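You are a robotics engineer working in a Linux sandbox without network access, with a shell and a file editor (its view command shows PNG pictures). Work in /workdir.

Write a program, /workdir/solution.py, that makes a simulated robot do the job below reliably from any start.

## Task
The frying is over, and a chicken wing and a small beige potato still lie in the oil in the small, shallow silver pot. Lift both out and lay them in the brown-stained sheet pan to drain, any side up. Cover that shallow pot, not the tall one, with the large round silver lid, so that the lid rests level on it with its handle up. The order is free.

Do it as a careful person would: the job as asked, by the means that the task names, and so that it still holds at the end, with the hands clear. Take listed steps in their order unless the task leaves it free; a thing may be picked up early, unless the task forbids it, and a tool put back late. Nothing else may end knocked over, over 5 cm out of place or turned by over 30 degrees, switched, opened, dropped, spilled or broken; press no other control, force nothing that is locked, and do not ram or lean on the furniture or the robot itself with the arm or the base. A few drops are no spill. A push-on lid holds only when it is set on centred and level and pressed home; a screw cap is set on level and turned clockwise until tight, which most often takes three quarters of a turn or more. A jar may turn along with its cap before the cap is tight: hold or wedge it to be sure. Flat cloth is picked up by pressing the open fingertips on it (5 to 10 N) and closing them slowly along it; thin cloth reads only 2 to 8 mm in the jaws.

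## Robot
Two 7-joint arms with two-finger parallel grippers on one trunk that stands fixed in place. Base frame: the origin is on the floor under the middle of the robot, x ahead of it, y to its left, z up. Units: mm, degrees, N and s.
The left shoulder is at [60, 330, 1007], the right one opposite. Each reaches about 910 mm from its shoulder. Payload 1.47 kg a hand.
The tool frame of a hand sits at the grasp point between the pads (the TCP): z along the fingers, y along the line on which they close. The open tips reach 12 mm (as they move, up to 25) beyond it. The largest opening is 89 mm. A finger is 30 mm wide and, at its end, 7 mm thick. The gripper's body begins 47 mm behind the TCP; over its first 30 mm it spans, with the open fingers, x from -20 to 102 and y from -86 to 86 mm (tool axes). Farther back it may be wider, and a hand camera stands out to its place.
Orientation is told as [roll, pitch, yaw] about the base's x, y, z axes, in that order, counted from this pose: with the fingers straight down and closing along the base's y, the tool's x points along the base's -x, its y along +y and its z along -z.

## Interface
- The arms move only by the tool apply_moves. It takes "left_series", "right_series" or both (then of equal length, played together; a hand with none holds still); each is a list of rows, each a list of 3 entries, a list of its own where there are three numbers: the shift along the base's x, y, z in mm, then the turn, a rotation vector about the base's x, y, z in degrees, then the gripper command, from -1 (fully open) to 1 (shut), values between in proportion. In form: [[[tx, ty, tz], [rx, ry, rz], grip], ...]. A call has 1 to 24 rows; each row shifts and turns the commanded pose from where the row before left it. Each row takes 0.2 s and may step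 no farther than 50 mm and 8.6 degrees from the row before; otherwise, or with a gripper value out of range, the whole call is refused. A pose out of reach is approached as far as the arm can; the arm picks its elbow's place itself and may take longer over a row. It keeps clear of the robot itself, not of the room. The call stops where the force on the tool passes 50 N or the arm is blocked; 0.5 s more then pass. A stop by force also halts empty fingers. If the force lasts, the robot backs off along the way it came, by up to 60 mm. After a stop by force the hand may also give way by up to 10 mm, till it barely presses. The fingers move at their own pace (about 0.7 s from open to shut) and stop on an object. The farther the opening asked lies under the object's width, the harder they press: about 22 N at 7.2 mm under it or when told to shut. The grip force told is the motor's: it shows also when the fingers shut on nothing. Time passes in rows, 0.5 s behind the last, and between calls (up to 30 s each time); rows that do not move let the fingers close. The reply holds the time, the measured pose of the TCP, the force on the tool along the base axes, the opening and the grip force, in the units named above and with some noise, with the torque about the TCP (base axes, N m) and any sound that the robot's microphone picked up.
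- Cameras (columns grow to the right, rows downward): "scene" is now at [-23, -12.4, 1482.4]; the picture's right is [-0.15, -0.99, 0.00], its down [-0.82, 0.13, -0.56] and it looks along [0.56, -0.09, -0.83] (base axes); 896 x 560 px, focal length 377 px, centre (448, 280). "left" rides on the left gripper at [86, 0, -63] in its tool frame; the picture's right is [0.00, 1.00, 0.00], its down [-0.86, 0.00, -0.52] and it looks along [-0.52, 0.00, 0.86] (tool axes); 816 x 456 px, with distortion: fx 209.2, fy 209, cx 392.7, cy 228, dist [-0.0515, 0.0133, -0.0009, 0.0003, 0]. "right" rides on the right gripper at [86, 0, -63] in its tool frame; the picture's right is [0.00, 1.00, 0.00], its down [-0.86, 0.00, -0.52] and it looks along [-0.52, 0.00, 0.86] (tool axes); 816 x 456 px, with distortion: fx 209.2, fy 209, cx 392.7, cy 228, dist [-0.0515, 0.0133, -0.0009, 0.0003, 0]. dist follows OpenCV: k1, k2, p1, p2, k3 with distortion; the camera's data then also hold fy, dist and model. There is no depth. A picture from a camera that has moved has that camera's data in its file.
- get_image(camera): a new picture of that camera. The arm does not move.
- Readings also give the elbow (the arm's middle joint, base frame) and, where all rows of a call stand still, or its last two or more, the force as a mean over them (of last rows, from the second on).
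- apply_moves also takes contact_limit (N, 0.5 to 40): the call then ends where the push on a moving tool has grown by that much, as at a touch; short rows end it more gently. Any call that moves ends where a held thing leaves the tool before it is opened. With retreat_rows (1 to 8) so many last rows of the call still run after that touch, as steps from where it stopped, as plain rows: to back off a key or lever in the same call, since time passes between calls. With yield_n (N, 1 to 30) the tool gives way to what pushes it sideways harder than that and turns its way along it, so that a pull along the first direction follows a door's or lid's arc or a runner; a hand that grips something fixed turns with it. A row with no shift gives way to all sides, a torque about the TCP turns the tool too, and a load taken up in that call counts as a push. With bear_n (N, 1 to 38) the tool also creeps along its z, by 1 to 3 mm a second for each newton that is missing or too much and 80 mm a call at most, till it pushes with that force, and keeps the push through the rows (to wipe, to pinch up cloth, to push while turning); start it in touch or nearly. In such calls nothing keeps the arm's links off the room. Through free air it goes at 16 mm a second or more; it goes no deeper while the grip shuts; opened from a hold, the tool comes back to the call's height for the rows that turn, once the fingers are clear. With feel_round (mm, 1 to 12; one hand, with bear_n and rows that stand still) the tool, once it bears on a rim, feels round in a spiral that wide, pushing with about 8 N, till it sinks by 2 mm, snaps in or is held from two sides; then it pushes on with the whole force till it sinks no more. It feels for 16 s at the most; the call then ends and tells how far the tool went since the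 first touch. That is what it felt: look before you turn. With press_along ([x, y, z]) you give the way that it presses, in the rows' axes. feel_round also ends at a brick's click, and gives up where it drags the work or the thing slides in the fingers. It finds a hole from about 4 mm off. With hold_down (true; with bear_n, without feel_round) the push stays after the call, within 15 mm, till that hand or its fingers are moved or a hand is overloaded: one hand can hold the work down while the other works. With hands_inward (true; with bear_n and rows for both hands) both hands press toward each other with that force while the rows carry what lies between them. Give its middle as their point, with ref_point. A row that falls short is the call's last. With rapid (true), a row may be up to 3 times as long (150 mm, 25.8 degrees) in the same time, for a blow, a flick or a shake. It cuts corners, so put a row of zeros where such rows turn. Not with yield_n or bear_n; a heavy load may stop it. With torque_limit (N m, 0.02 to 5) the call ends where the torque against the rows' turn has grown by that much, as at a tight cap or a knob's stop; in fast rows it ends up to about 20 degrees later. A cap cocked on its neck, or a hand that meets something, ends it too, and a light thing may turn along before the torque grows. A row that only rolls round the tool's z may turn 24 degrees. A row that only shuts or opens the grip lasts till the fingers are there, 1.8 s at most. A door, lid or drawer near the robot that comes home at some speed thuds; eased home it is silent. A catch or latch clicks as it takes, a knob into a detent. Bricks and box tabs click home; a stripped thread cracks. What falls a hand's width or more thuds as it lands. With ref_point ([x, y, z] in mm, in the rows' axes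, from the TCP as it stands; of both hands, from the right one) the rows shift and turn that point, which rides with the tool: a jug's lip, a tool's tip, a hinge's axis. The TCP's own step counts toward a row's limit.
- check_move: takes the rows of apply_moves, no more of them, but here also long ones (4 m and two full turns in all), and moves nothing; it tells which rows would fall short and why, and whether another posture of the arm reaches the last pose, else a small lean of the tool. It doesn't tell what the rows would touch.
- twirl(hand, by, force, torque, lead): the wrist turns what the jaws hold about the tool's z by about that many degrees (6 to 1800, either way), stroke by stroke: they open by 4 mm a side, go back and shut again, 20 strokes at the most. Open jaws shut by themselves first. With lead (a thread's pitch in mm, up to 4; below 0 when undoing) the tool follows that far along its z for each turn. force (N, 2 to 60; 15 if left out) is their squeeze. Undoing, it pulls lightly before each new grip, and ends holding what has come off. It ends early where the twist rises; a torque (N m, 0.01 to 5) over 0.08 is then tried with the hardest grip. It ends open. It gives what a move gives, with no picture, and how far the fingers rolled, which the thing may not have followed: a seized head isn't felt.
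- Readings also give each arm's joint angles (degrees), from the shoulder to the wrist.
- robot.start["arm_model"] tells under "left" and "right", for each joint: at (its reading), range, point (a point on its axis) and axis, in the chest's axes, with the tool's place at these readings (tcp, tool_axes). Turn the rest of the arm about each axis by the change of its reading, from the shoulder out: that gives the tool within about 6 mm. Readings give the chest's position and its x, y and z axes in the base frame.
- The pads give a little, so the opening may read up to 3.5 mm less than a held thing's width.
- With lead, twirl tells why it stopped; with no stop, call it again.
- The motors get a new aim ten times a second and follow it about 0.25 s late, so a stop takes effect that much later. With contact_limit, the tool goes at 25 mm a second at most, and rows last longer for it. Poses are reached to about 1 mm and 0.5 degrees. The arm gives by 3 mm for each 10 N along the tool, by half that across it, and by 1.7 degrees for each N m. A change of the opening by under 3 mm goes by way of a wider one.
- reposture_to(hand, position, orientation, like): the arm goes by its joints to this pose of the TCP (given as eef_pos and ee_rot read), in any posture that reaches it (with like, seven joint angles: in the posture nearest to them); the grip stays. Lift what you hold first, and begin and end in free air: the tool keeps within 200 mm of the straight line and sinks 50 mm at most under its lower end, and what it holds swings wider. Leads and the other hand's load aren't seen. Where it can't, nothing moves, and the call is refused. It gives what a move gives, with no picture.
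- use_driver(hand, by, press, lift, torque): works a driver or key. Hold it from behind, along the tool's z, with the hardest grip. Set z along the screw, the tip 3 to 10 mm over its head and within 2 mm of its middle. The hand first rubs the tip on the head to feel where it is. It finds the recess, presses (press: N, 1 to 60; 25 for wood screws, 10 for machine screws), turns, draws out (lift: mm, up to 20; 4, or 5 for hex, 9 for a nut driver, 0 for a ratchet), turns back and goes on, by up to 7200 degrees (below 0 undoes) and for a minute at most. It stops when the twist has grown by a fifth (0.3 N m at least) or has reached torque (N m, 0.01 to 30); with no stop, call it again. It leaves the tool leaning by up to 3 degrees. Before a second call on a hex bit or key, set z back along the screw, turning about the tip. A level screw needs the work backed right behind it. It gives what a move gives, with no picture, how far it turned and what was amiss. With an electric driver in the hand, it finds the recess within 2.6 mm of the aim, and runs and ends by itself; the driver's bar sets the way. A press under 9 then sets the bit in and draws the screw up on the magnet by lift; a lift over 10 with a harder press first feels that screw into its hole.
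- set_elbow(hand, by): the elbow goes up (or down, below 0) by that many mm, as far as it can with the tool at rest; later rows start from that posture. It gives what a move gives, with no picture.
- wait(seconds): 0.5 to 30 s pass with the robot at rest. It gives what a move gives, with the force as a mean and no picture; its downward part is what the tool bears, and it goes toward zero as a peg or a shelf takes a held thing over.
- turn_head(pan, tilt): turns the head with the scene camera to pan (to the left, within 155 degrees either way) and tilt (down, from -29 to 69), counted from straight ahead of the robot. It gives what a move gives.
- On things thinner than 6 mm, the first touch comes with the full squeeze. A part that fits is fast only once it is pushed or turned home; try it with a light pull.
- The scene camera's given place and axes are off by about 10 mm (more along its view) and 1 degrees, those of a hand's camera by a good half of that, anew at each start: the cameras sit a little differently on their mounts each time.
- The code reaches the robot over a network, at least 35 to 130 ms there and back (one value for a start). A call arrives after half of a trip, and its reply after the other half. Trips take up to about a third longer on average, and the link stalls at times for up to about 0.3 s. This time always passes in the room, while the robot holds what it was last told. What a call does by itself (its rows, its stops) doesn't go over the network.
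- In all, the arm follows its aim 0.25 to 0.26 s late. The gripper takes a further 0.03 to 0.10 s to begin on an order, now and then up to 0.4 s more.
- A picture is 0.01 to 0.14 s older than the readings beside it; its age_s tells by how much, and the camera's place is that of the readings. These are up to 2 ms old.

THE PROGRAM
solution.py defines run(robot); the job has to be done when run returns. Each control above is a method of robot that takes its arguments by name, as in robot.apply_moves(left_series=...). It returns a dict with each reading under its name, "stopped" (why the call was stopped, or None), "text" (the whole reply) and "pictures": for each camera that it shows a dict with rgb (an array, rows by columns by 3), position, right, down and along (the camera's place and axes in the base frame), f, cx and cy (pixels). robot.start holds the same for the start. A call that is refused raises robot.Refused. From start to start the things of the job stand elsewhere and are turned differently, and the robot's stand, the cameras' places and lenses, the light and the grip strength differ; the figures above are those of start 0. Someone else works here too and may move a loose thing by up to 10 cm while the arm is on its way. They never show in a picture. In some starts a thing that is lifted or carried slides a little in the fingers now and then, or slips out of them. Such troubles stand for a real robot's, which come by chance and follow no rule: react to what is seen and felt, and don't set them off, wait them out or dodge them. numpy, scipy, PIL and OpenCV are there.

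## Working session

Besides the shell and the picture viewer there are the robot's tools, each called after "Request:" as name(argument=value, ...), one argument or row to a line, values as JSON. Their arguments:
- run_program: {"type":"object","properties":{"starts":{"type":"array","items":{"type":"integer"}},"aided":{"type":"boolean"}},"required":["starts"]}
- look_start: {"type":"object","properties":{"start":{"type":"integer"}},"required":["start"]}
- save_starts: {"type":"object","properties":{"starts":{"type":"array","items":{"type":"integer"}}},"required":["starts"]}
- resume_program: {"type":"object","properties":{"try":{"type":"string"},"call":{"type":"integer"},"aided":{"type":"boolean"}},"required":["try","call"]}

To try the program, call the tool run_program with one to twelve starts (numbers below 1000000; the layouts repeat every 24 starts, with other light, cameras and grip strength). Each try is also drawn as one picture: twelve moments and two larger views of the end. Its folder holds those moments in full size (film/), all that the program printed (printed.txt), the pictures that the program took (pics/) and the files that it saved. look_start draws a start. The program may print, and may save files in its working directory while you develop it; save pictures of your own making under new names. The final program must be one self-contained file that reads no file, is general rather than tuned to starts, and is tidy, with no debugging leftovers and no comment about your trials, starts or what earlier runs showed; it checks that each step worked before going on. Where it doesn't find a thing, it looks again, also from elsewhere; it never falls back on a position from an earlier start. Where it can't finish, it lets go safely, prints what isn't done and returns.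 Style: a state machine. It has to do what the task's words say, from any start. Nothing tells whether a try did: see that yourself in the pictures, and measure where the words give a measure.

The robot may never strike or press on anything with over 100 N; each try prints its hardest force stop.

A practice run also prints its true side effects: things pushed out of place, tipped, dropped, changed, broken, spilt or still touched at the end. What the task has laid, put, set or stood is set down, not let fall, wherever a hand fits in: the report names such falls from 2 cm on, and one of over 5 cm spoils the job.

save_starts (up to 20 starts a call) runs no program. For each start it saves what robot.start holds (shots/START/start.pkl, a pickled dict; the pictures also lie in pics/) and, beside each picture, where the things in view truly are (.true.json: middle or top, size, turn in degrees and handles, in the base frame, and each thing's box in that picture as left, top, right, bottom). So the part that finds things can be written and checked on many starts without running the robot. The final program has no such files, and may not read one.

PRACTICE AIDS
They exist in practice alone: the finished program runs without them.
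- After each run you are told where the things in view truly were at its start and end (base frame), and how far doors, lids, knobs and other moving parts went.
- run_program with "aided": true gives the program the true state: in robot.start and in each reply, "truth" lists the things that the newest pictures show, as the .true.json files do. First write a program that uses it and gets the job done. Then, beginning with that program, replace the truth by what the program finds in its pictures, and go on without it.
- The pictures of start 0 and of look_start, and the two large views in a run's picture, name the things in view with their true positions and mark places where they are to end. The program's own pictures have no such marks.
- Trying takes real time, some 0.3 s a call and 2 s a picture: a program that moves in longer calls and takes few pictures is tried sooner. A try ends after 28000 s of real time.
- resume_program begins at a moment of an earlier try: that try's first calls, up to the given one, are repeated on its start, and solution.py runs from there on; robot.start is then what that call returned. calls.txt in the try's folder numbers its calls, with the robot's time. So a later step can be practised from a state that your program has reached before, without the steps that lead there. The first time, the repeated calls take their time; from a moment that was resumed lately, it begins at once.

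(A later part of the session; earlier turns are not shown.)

View /workdir/m0.png

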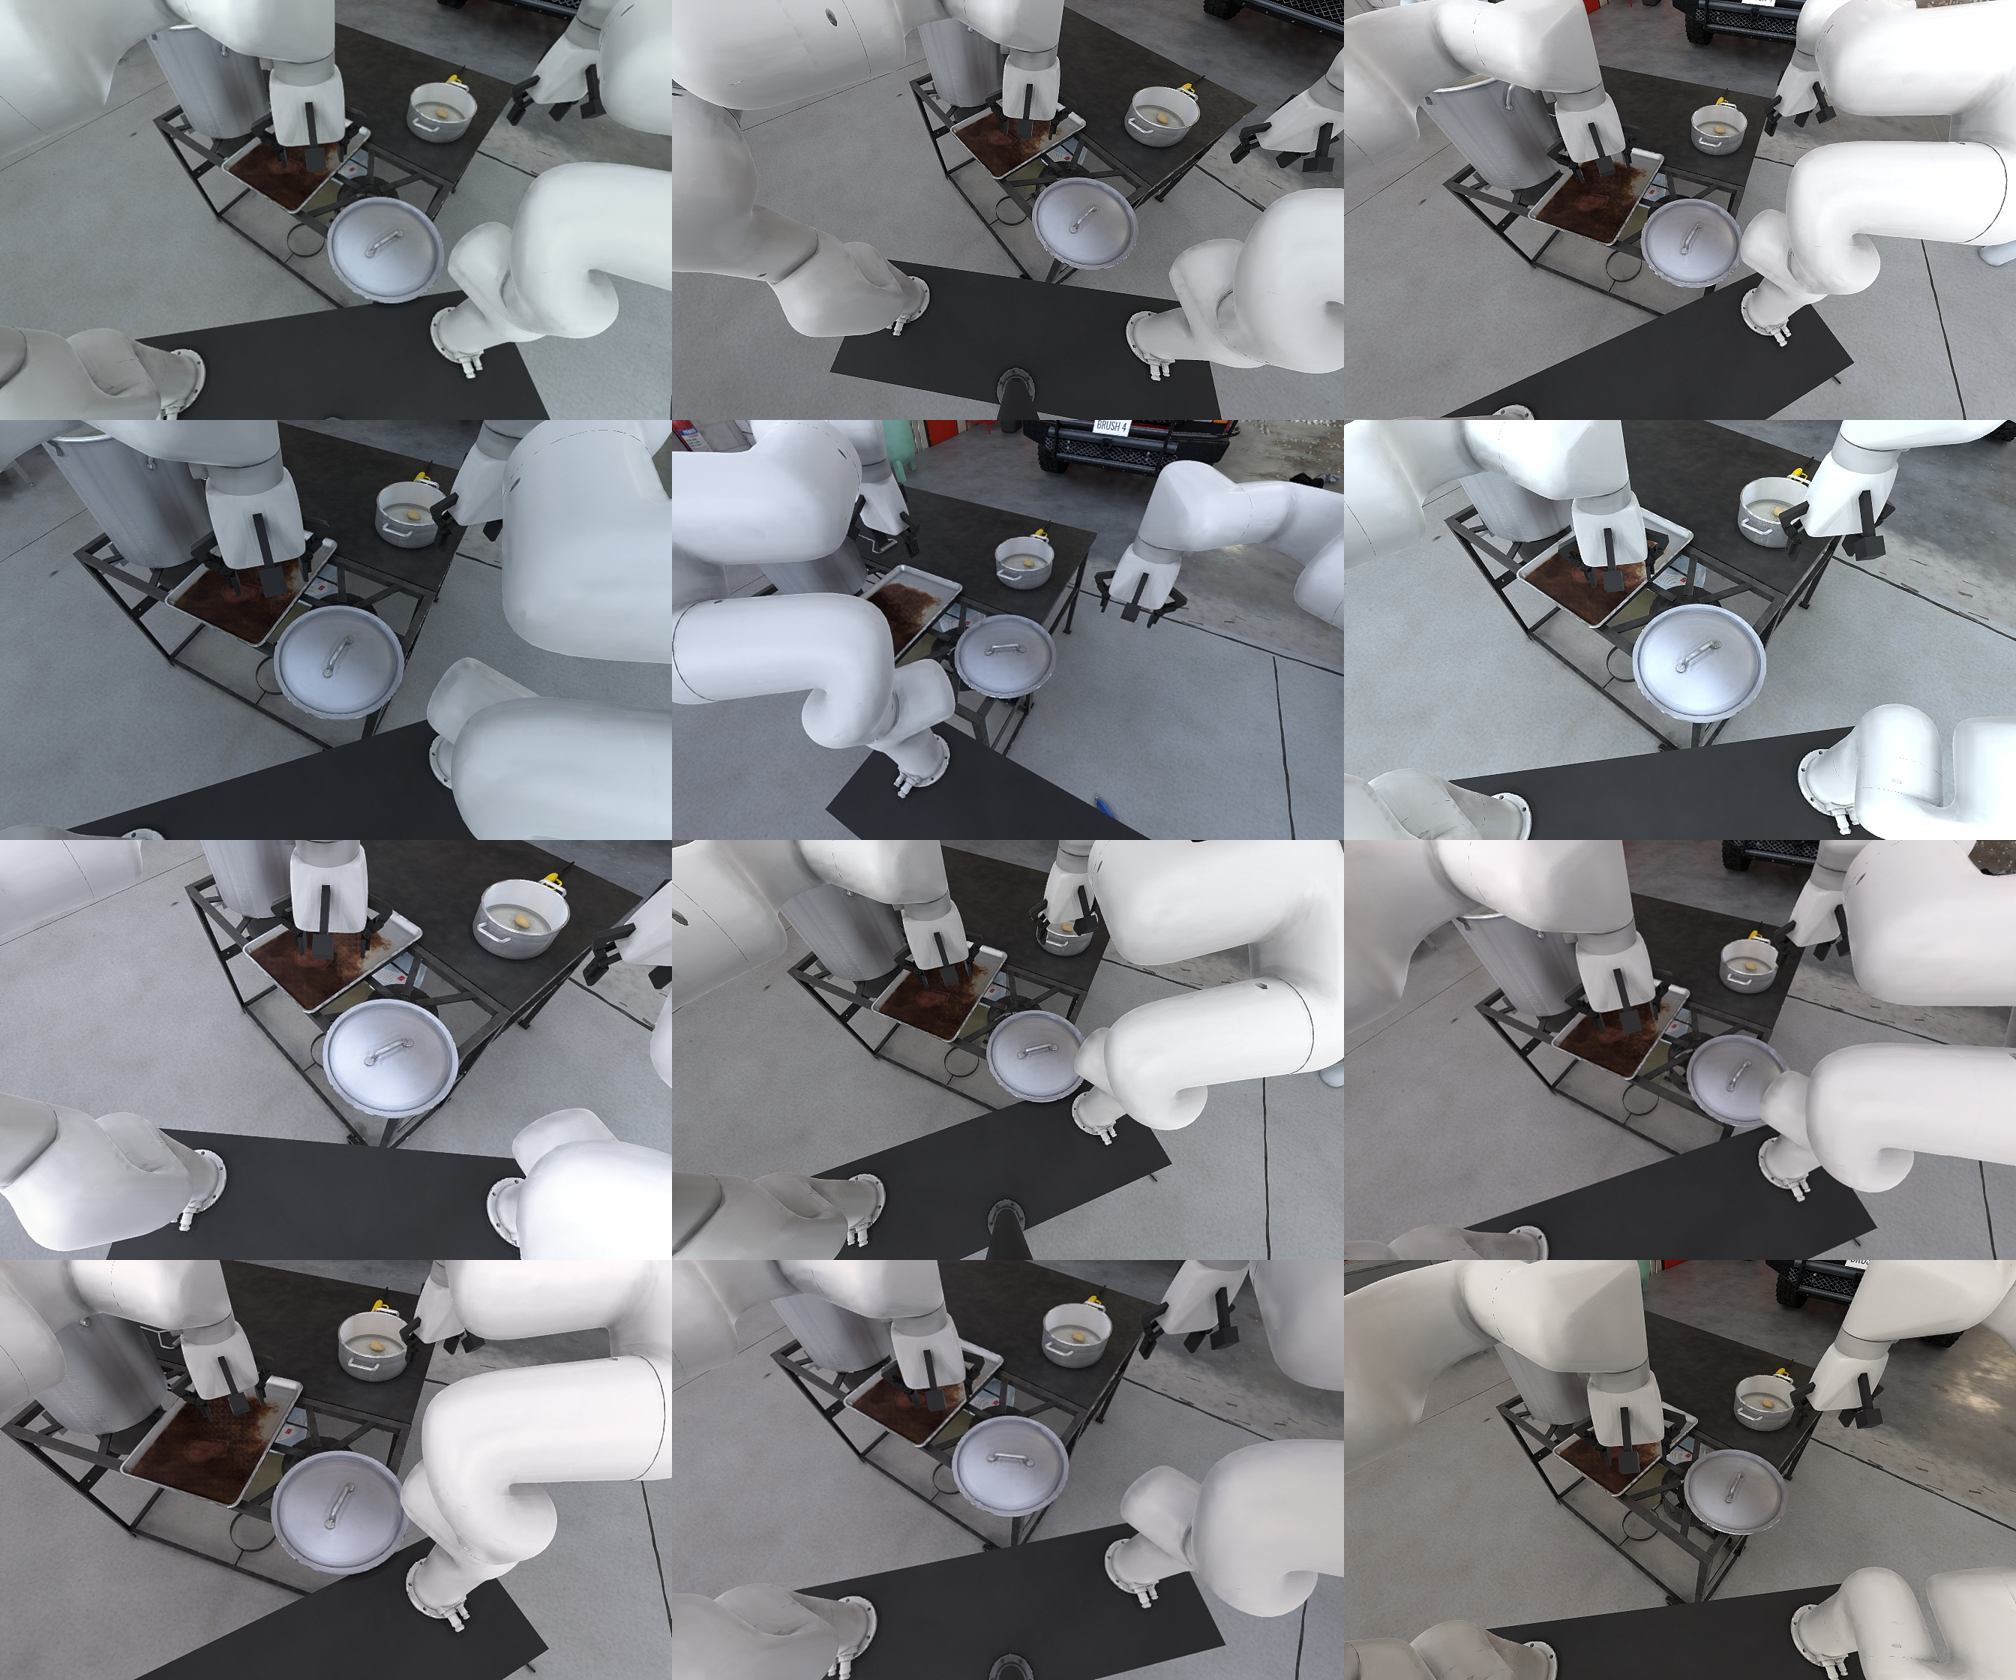

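View /workdir/m1.png

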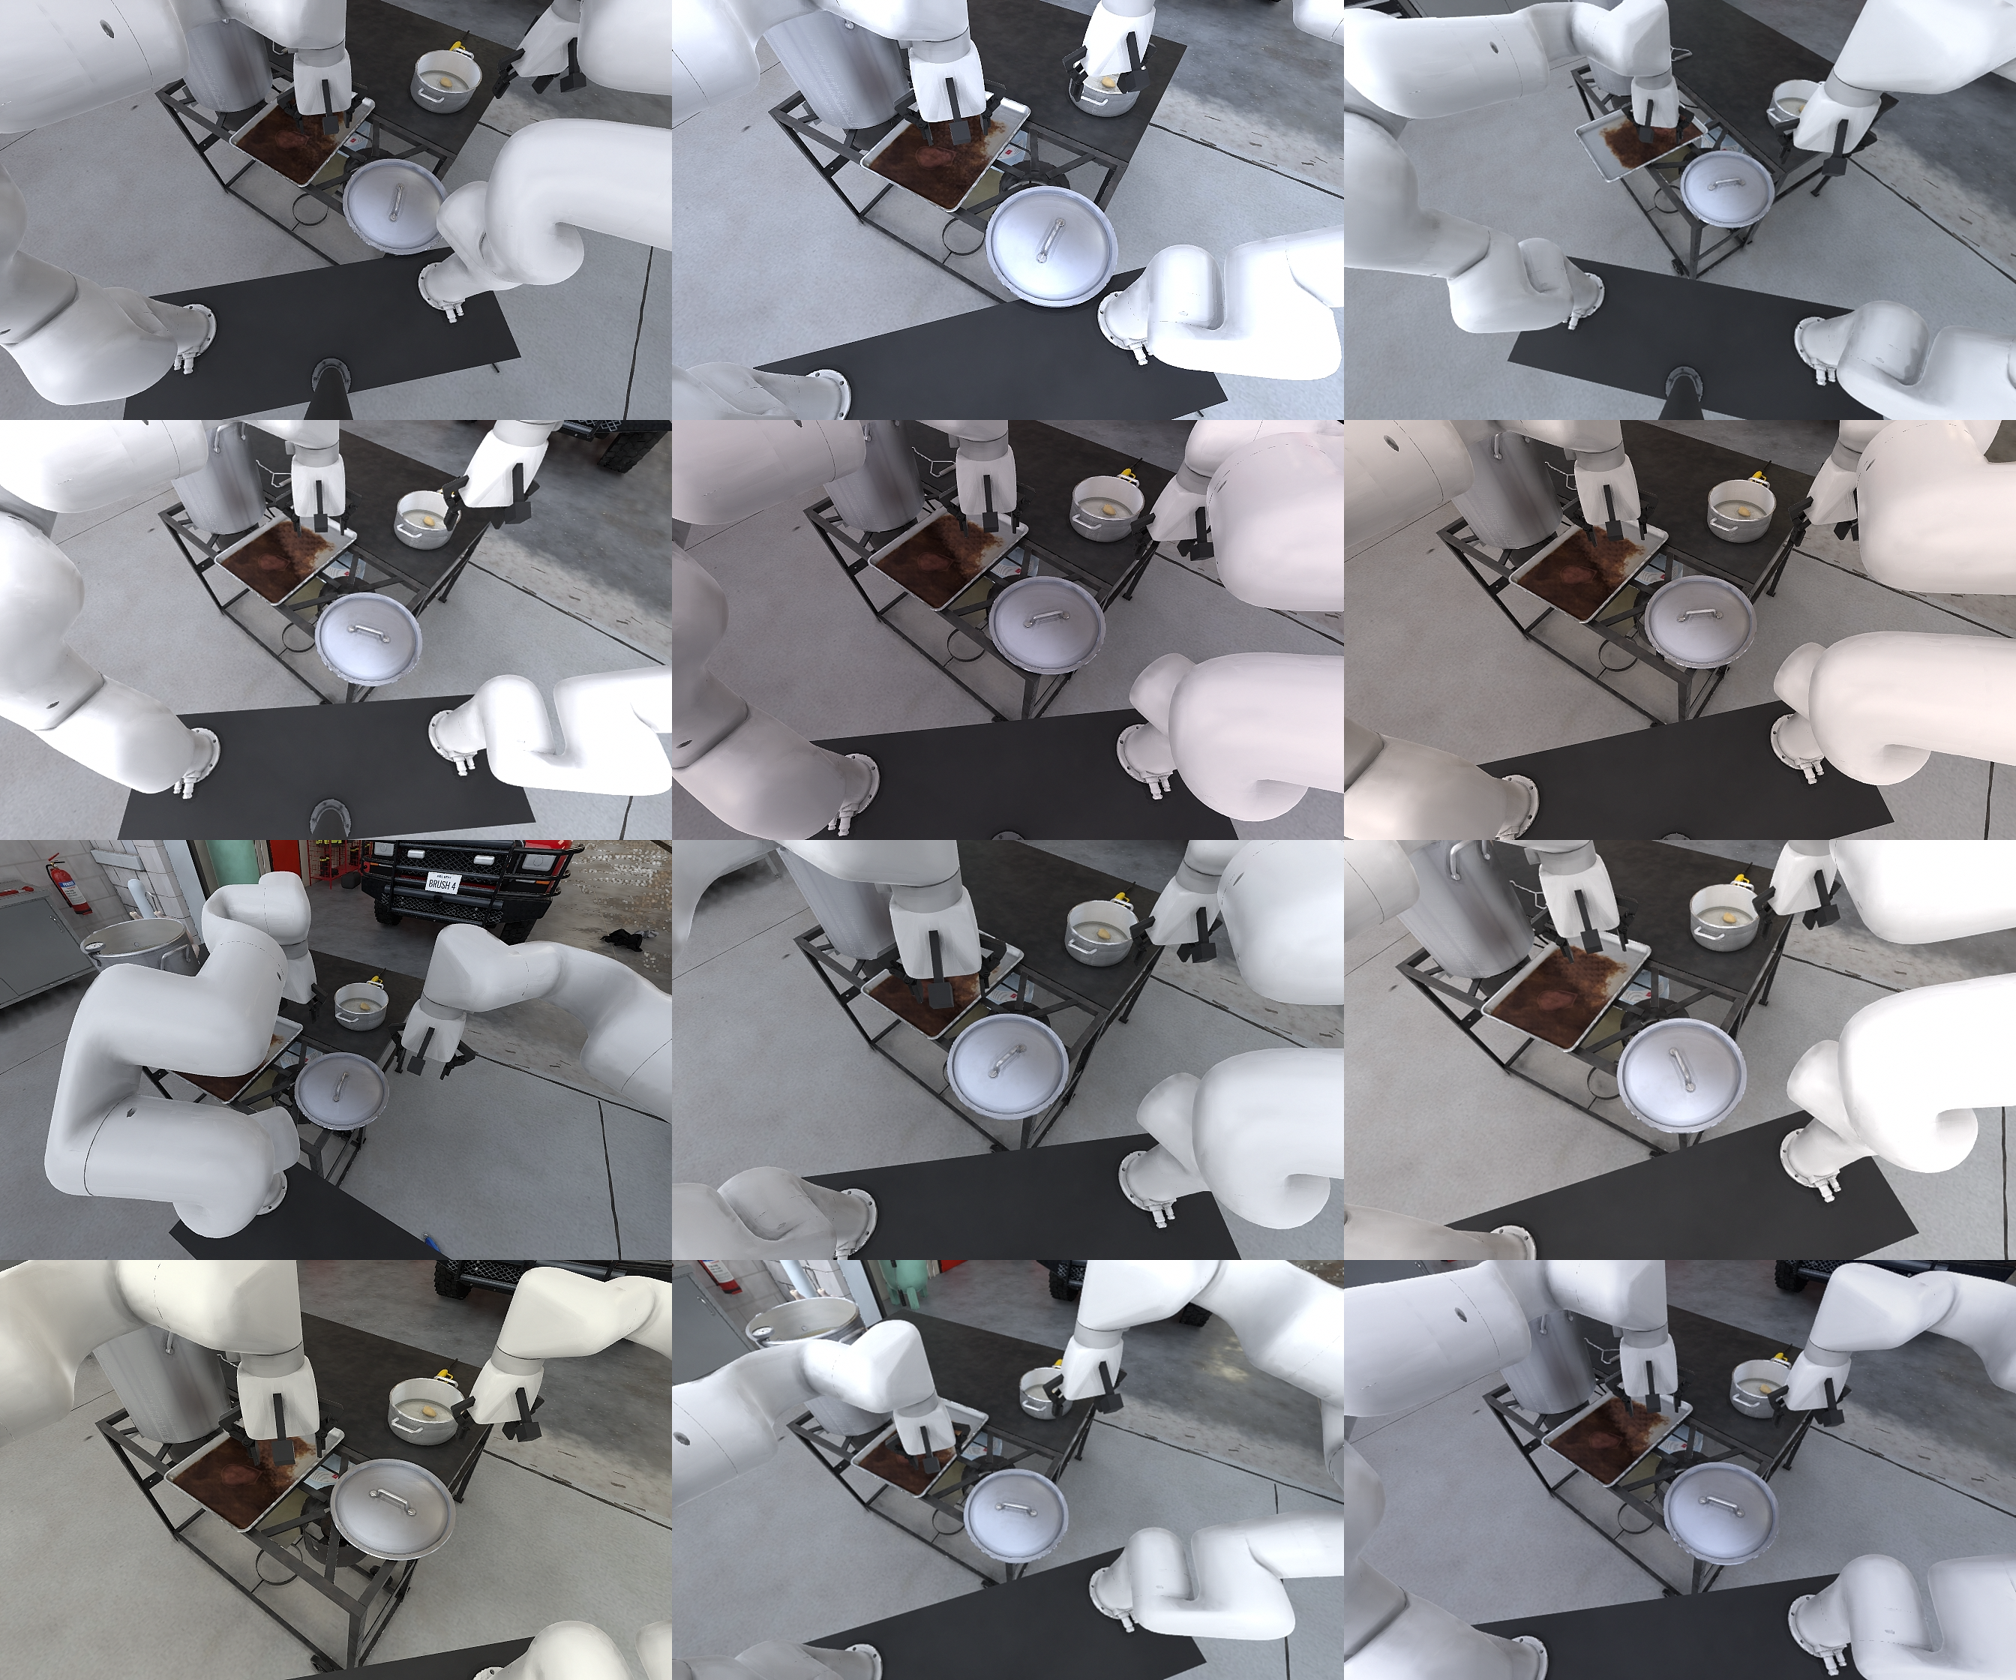

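```bash
cd /workdir; cat > base.py <<'E'
import numpy as np, cv2, pickle, json
from scipy.spatial.transform import Rotation as Rot
R0=np.diag([-1.,1,-1])
def rotm(rpy): return Rot.from_euler('xyz',rpy,degrees=True).as_matrix()@R0
def rpy(R): return Rot.from_matrix(R@R0.T).as_euler('xyz',degrees=True)
def rv(v): return Rot.from_rotvec(np.array(v,float),degrees=True).as_matrix()
def tool(az,lean,roll):
    # fingers lean toward azimuth az; roll 0: camera on the upper (outer) side
    return rv([0,0,az])@rv([0,-lean,0])@rv([0,0,180+roll])@R0
class Bot:
    def __init__(s,robot):
        s.r=robot; s.last=robot.start; s.grip={'left':-1,'right':-1}; s.n=0
    def pose(s,h): return np.array(s.last[h+'_eef_pos']),rotm(s.last[h+'_ee_rot'])
    def move(s,h,p=None,R=None,g=None,step=45,astep=8,hold=0,**kw):
        p0,Ra=s.pose(h)
        p=p0 if p is None else np.array(p,float); R=Ra if R is None else R
        if g is not None: s.grip[h]=g
        w=Rot.from_matrix(R@Ra.T).as_rotvec(degrees=True); d=p-p0
        n=int(max(1,np.ceil(np.linalg.norm(d)/step),np.ceil(np.linalg.norm(w)/astep)))
        rows=[[list(d/n),list(w/n),s.grip[h]]]*n+[[[0,0,0],[0,0,0],s.grip[h]]]*hold
        while rows:
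            s.last=s.r.apply_moves(**{h+'_series':rows[:24]},**kw); rows=rows[24:]
            if s.last['stopped']: print('STOP',s.last['stopped']); break
        pp,RR=s.pose(h)
        print(h,'to',p.round(1),'err',(pp-p).round(1),np.degrees(Rot.from_matrix(RR@R.T).magnitude()).round(1),'q',s.last[h+'_joint angles'],'F',s.last[h+'_contact_force'],'w',s.last[h+'_gripper_width'])
        return s.last
    def pic(s,c,name):
        r=s.r.get_image(camera=c); s.last=r
        pickle.dump(r,open(f'{name}.pkl','wb'))
        return r['pictures'][c]
E
cat > body.py <<'E'
def run(robot):
    b=Bot(robot)
    r=b.move('left',[330,420,1138],tool(20,0,180)); print(r['text']); print(r.keys(), list(r['pictures']))
    b.move('right',[420,-560,1107]); 
    b.pic('scene','s0')
    r=robot.turn_head(pan=-10,tilt=40); b.last=r; print(r['text'], list(r['pictures']))
    b.pic('scene','s1')
    # gripper views
    b.move('right',[450,-150,1150],tool(90,0,180))
    for i,g in enumerate([-1,0,1]):
        b.move('right',g=g,hold=4); b.pic('scene',f'g{i}')
    b.move('right',[450,-150,1100],tool(0,0,180),g=-1)
    b.move('left',[450,200,1150],tool(-90,60,0))
    b.pic('left','g3')
    b.move('right',[450,-150,1100],tool(90,0,180),g=-1)
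    b.pic('left','g4')
    b.move('right',g=0,hold=4); b.pic('left','g5')
    b.move('right',g=1,hold=4); b.pic('left','g6');b.pic('right','g7')
    b.move('left',[330,420,1138],tool(20,0,180))
    b.move('right',[600,-450,1050],tool(-15,10,180),g=-1); b.pic('right','p0')
    b.move('right',[740,-520,960],tool(-15,15,180),g=-1); b.pic('right','p1')
    b.move('right',[740,-520,960],tool(-15,25,90),g=-1); b.pic('right','p2')
    b.move('right',[780,-530,940],tool(-15,30,0),g=-1); b.pic('right','p3')
    b.pic('scene','s2')
E
cat base.py body.py > solution.py
```

```text
(no output)
```

Request:
run_program(
  starts=[0],
  aided=true,
)

```text
start 0: the program crashed; ended at 6 s after 5 calls; force stops 0; side effects: none; picture: runs/003_start0/film.png
truly, at the start (base frame, mm): chicken wing middle [773.0, -508.0, 772.0], turned -135.0 degrees; stained sheet pan top [718.0, 0.0, 755.0], turned -135.0 degrees; new potato middle [838.0, -575.0, 771.0], turned -135.0 degrees; pot lid middle [316.0, -210.0, 775.0], turned -64.0 degrees; shallow fry pot middle [806.0, -537.0, 802.0], turned -45.0 degrees
truly, at the end (base frame, mm): chicken wing middle [773.0, -508.0, 772.0], turned -135.0 degrees; stained sheet pan top [718.0, 0.0, 755.0], turned -135.0 degrees; new potato middle [838.0, -575.0, 771.0], turned -135.0 degrees; pot lid middle [316.0, -210.0, 775.0], turned -64.0 degrees; shallow fry pot middle [806.0, -537.0, 802.0], turned -45.0 degrees
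250.6]
right_eef_pos: [399.5, -501.2, 1107.2]
right_ee_rot: [0.0, 0.0, 0.0]
right_contact_force: [-0.2, 0.5, -0.9]
right_wrist_torque: [0.02, -0.02, 0.01]
right_gripper_width: 88.6
right_grip_force: 0.0
right_joint angles: [-66.0, -22.4, 30.8, 112.4, 11.3, 87.2, 142.3]
right_elbow: [54.4, -256.9, 1294.2]
left joints allow a turn about the tool's z of: [90.0, -360.0]
chest position: [0.0, -0.2, 1006.8]
chest axes: [[1.0, 0.0, 0.0], [0.0, 1.0, 0.0], [0.0, 0.0, 1.0]]
head pan, tilt: [-8.9, 55.6]
dict_keys(['stopped', 'text', 't', 'left_eef_pos', 'left_ee_rot', 'left_contact_force', 'left_wrist_torque', 'left_gripper_width', 'left_grip_force', 'left_joint angles', 'left_elbow', 'right_eef_pos', 'right_ee_rot', 'right_contact_force', 'right_wrist_torque', 'right_gripper_width', 'right_grip_force', 'right_joint angles', 'right_elbow', "left joints allow a turn about the tool's z of", 'chest position', 'chest axes', 'head pan, tilt', 'truth', 'pictures']) []
right to [ 420. -560. 1107.] err [-1.9 -0.5 -0.9] 0.1 q [-68.1, -11.7, 31.0, 104.6, 6.0, 85.5, 141.9] F [0.3, -1.2, -0.1] w 88.6
t: 5.7
left_eef_pos: [331.3, 420.0, 1136.3]
left_ee_rot: [0.0, -0.1, 19.9]
left_contact_force: [-0.1, -0.3, 0.5]
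left_wrist_torque: [0.0, -0.03, -0.01]
left_gripper_width: 88.5
left_grip_force: 0.0
left_joint angles: [31.0, -43.2, -28.3, 119.2, -19.3, 99.8, -154.0]
left_elbow: [-68.7, 434.0, 1250.6]
right_eef_pos: [418.1, -560.5, 1106.2]
right_ee_rot: [0.0, 0.0, 0.0]
right_contact_force: [0.4, -0.2, -0.6]
right_wrist_torque: [0.04, 0.0, -0.02]
right_gripper_width: 88.6
right_grip_force: 0.1
right_joint angles: [-68.1, -11.7, 31.0, 104.6, 6.0, 85.5, 141.9]
right_elbow: [81.6, -305.3, 1301.8]
chest position: [0.0, -0.2, 1006.8]
chest axes: [[1.0, 0.0, 0.0], [0.0, 1.0, 0.0], [0.0, 0.0, 1.0]]
head pan, tilt: [-9.9, 39.9] []
Traceback (most recent call last):
  File "solution.py", line 39, in run
    b.move('right',[450,-150,1150],tool(90,0,180))
    ~~~~~~^^^^^^^^^^^^^^^^^^^^^^^^^^^^^^^^^^^^^^^^
  File "solution.py", line 15, in move
    p0,Ra=s.pose(h)
          ~~~~~~^^^
  File "solution.py", line 13, in pose
    def pose(s,h): return np.array(s.last[h+'_eef_pos']),rotm(s.last[h+'_ee_rot'])
                                   ~~~~~~^^^^^^^^^^^^^^
KeyError: 'right_eef_pos'
```

```bash
cd /workdir; sed -i 's/r=s.r.get_image(camera=c); s.last=r/r=s.r.get_image(camera=c); r=dict(s.last,**r)/' base.py; sed -i "s/; print(r\['text'\]); print(r.keys(), list(r\['pictures'\]))//; s/; print(r\['text'\], list(r\['pictures'\]))//" body.py; cat base.py body.py > solution.py; ls runs/003_start0 runs/003_start0/pics; cat runs/003_start0/calls.txt; python3 -c "
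import pickle; d=pickle.load(open('runs/003_start0/s0.pkl','rb')); print(d.keys(), d['text'], d['truth'])"
```

```text
runs/003_start0:
calls.txt
film
film.png
pics
printed.txt
s0.pkl
s1.pkl
solution.py

runs/003_start0/pics:
000_left.json
000_left.png
000_right.json
000_right.png
000_scene.json
000_scene.png
003_scene.json
003_scene.png
005_scene.json
005_scene.png
1 3.3 s apply_moves
2 4.4 s apply_moves
3 4.5 s get_image
4 5.7 s turn_head
5 5.8 s get_image
dict_keys(['stopped', 'text', 'taken', 'truth', 'pictures']) taken [{'name': 'chicken wing', 'centre': [773.0, -508.0, 772.0], 'size': [95.0, 37.0, 33.0], 'yaw': -135.0, 'tilt': 14, 'foot_top_z': [750.0, 794.0]}, {'name': 'stained sheet pan', 'top': [718.0, 0.0, 755.0], 'size': [290.0, 410.0], 'yaw': -135.0}, {'name': 'new potato', 'centre': [838.0, -575.0, 771.0], 'size': [52.0, 40.0, 34.0], 'yaw': -135.0, 'tilt': 15, 'foot_top_z': [748.0, 795.0]}, {'name': 'pot lid', 'centre': [316.0, -210.0, 775.0], 'size': [330.0, 330.0, 45.0], 'yaw': -64.0, 'tilt': 0, 'foot_top_z': [752.0, 797.0], 'handles': [[316.0, -210.0, 792.0]]}, {'name': 'shallow fry pot', 'centre': [806.0, -537.0, 802.0], 'size': [329.0, 230.0, 100.0], 'yaw': -45.0, 'tilt': 0, 'foot_top_z': [752.0, 852.0], 'handles': [[695.0, -426.0, 840.0], [917.0, -648.0, 840.0]]}]
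```

Request:
run_program(
  starts=[0],
  aided=true,
)

```text
start 0: the program ran to its end; ended at 39 s after 32 calls; force stops 0; side effects: none; picture: runs/004_start0/film.png
truly, at the start (base frame, mm): chicken wing middle [773.0, -508.0, 772.0], turned -135.0 degrees; stained sheet pan top [718.0, 0.0, 755.0], turned -135.0 degrees; new potato middle [838.0, -575.0, 771.0], turned -135.0 degrees; pot lid middle [316.0, -210.0, 775.0], turned -64.0 degrees; shallow fry pot middle [806.0, -537.0, 802.0], turned -45.0 degrees
truly, at the end (base frame, mm): chicken wing middle [773.0, -508.0, 772.0], turned -135.0 degrees; stained sheet pan top [718.0, 0.0, 755.0], turned -135.0 degrees; new potato middle [838.0, -575.0, 771.0], turned -135.0 degrees; pot lid middle [316.0, -210.0, 775.0], turned -64.0 degrees; shallow fry pot middle [806.0, -537.0, 802.0], turned -45.0 degrees; gas lighter middle [1062.0, -723.0, 763.0], turned -45.0 degrees
truly, parts that move: thermometer spring clip turns from -8 (shut) to 30 (open) degrees: -5.7 at the start, -5.7 to -5.7 on the way, -5.7 at the end
left to [ 330.  420. 1138.] err [ 1.1  1.  -1.6] 0.4 q [31.0, -43.1, -28.7, 118.9, -19.0, 100.0, -154.2] F [0.0, 0.2, -0.7] w 88.5
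right to [ 420. -560. 1107.] err [-2.1  0.   0.2] 0.1 q [-68.1, -11.6, 31.0, 104.4, 6.1, 85.6, 141.9] F [-0.6, 1.1, 0.6] w 88.6
right to [ 450. -150. 1150.] err [5.9 2.6 2.2] 0.1 q [-40.6, -12.2, 56.5, 92.9, 10.2, 93.8, 105.9] F [0.1, 0.0, 0.4] w 88.6
right to [ 455.9 -147.4 1152.2] err [-0.2 -0.2 -0.2] 0.2 q [-40.6, -12.5, 56.3, 93.1, 10.5, 93.7, 105.7] F [0.1, 0.4, 0.8] w 88.6
right to [ 455.7 -147.6 1152. ] err [ 0.1 -0.1  0. ] 0.0 q [-40.6, -12.5, 56.2, 93.1, 10.5, 93.7, 105.7] F [0.8, 0.3, 0.3] w 44.0
right to [ 455.8 -147.7 1152. ] err [0. 0. 0.] 0.0 q [-40.6, -12.5, 56.2, 93.1, 10.5, 93.7, 105.7] F [-0.3, -0.3, 0.6] w 0.2
right to [ 450. -150. 1100.] err [-3.2 -1.8 -0.4] 0.2 q [-65.4, -38.5, 63.2, 103.3, 33.9, 95.5, 175.3] F [0.4, 0.4, 0.0] w 88.7
left to [ 450.  200. 1150.] err [-0.2 -1.4 -0.8] 0.3 q [31.3, -19.8, -36.0, 120.6, 48.7, 83.3, -102.1] F [0.3, 0.3, 1.0] w 88.5
right to [ 450. -150. 1100.] err [ 0.2 -0.9 -0.3] 0.4 q [-48.1, -21.5, 59.5, 104.1, 18.4, 87.7, 98.5] F [-0.9, -0.3, 0.3] w 88.7
right to [ 450.2 -150.9 1099.7] err [0.  0.  0.2] 0.2 q [-48.2, -21.6, 59.6, 104.1, 18.4, 87.7, 98.7] F [0.3, -0.5, -0.4] w 44.0
right to [ 450.2 -150.9 1099.9] err [0. 0. 0.] 0.0 q [-48.2, -21.6, 59.6, 104.1, 18.4, 87.7, 98.7] F [0.1, 0.3, 0.2] w 0.0
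left to [ 330.  420. 1138.] err [1.4 1.4 0. ] 0.6 q [30.4, -42.6, -28.3, 118.5, -18.9, 100.1, -155.0] F [0.7, 0.3, 0.8] w 88.5
right to [ 600. -450. 1050.] err [ 0.7 -0.8 -0.3] 0.2 q [-126.9, -20.3, 103.5, 97.4, 22.1, 68.6, 167.7] F [-0.6, -0.8, -1.1] w 88.7
right to [ 740. -520.  960.] err [-0.2 -2.8 -2.4] 0.2 q [-163.1, -51.0, 122.1, 67.7, 47.2, 67.9, 158.0] F [0.2, -0.4, -0.4] w 88.7
right to [ 740. -520.  960.] err [-0.6  0.7  0.8] 62.5 q [-154.7, -74.7, 82.6, 70.8, 88.8, 87.6, 175.6] F [0.2, 0.4, -0.6] w 88.7
right to [ 780. -530.  940.] err [-40.3  11.8  20.6] 152.3 q [-154.5, -74.8, 82.5, 70.9, 88.8, 87.6, 175.6] F [-0.8, 0.5, 0.4] w 88.7
```

```bash
cd /workdir; cat > mont.py <<'E'
import sys,pickle,numpy as np,cv2
from PIL import Image
def load(f):
    d=pickle.load(open(f,'rb')); return list(d['pictures'].values())[0],d
def mont(ims,cols,out,scale=1):
    ims=[cv2.resize(i,None,fx=scale,fy=scale,interpolation=cv2.INTER_CUBIC if scale>1 else cv2.INTER_AREA) for i in ims]
    h=max(i.shape[0] for i in ims); w=max(i.shape[1] for i in ims); rows=-(-len(ims)//cols)
    W=np.zeros((rows*h,cols*w,3),np.uint8)
    for k,i in enumerate(ims):
        if i.ndim==2: i=np.dstack([i]*3)
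        W[k//cols*h:k//cols*h+i.shape[0],k%cols*w:k%cols*w+i.shape[1]]=i
    Image.fromarray(W).save(out)
if __name__=='__main__':
    mont([load(f'{sys.argv[1]}/{n}.pkl')[0]['rgb'] for n in sys.argv[3:]],int(sys.argv[2]),'v.png')
E
python3 mont.py runs/004_start0 2 s0 s1 p0 p1 p2 s2; cp v.png v1.png;  python3 mont.py runs/004_start0 2 g0 g3 g4 g5 g6 g7
```

```text
(no output)
```

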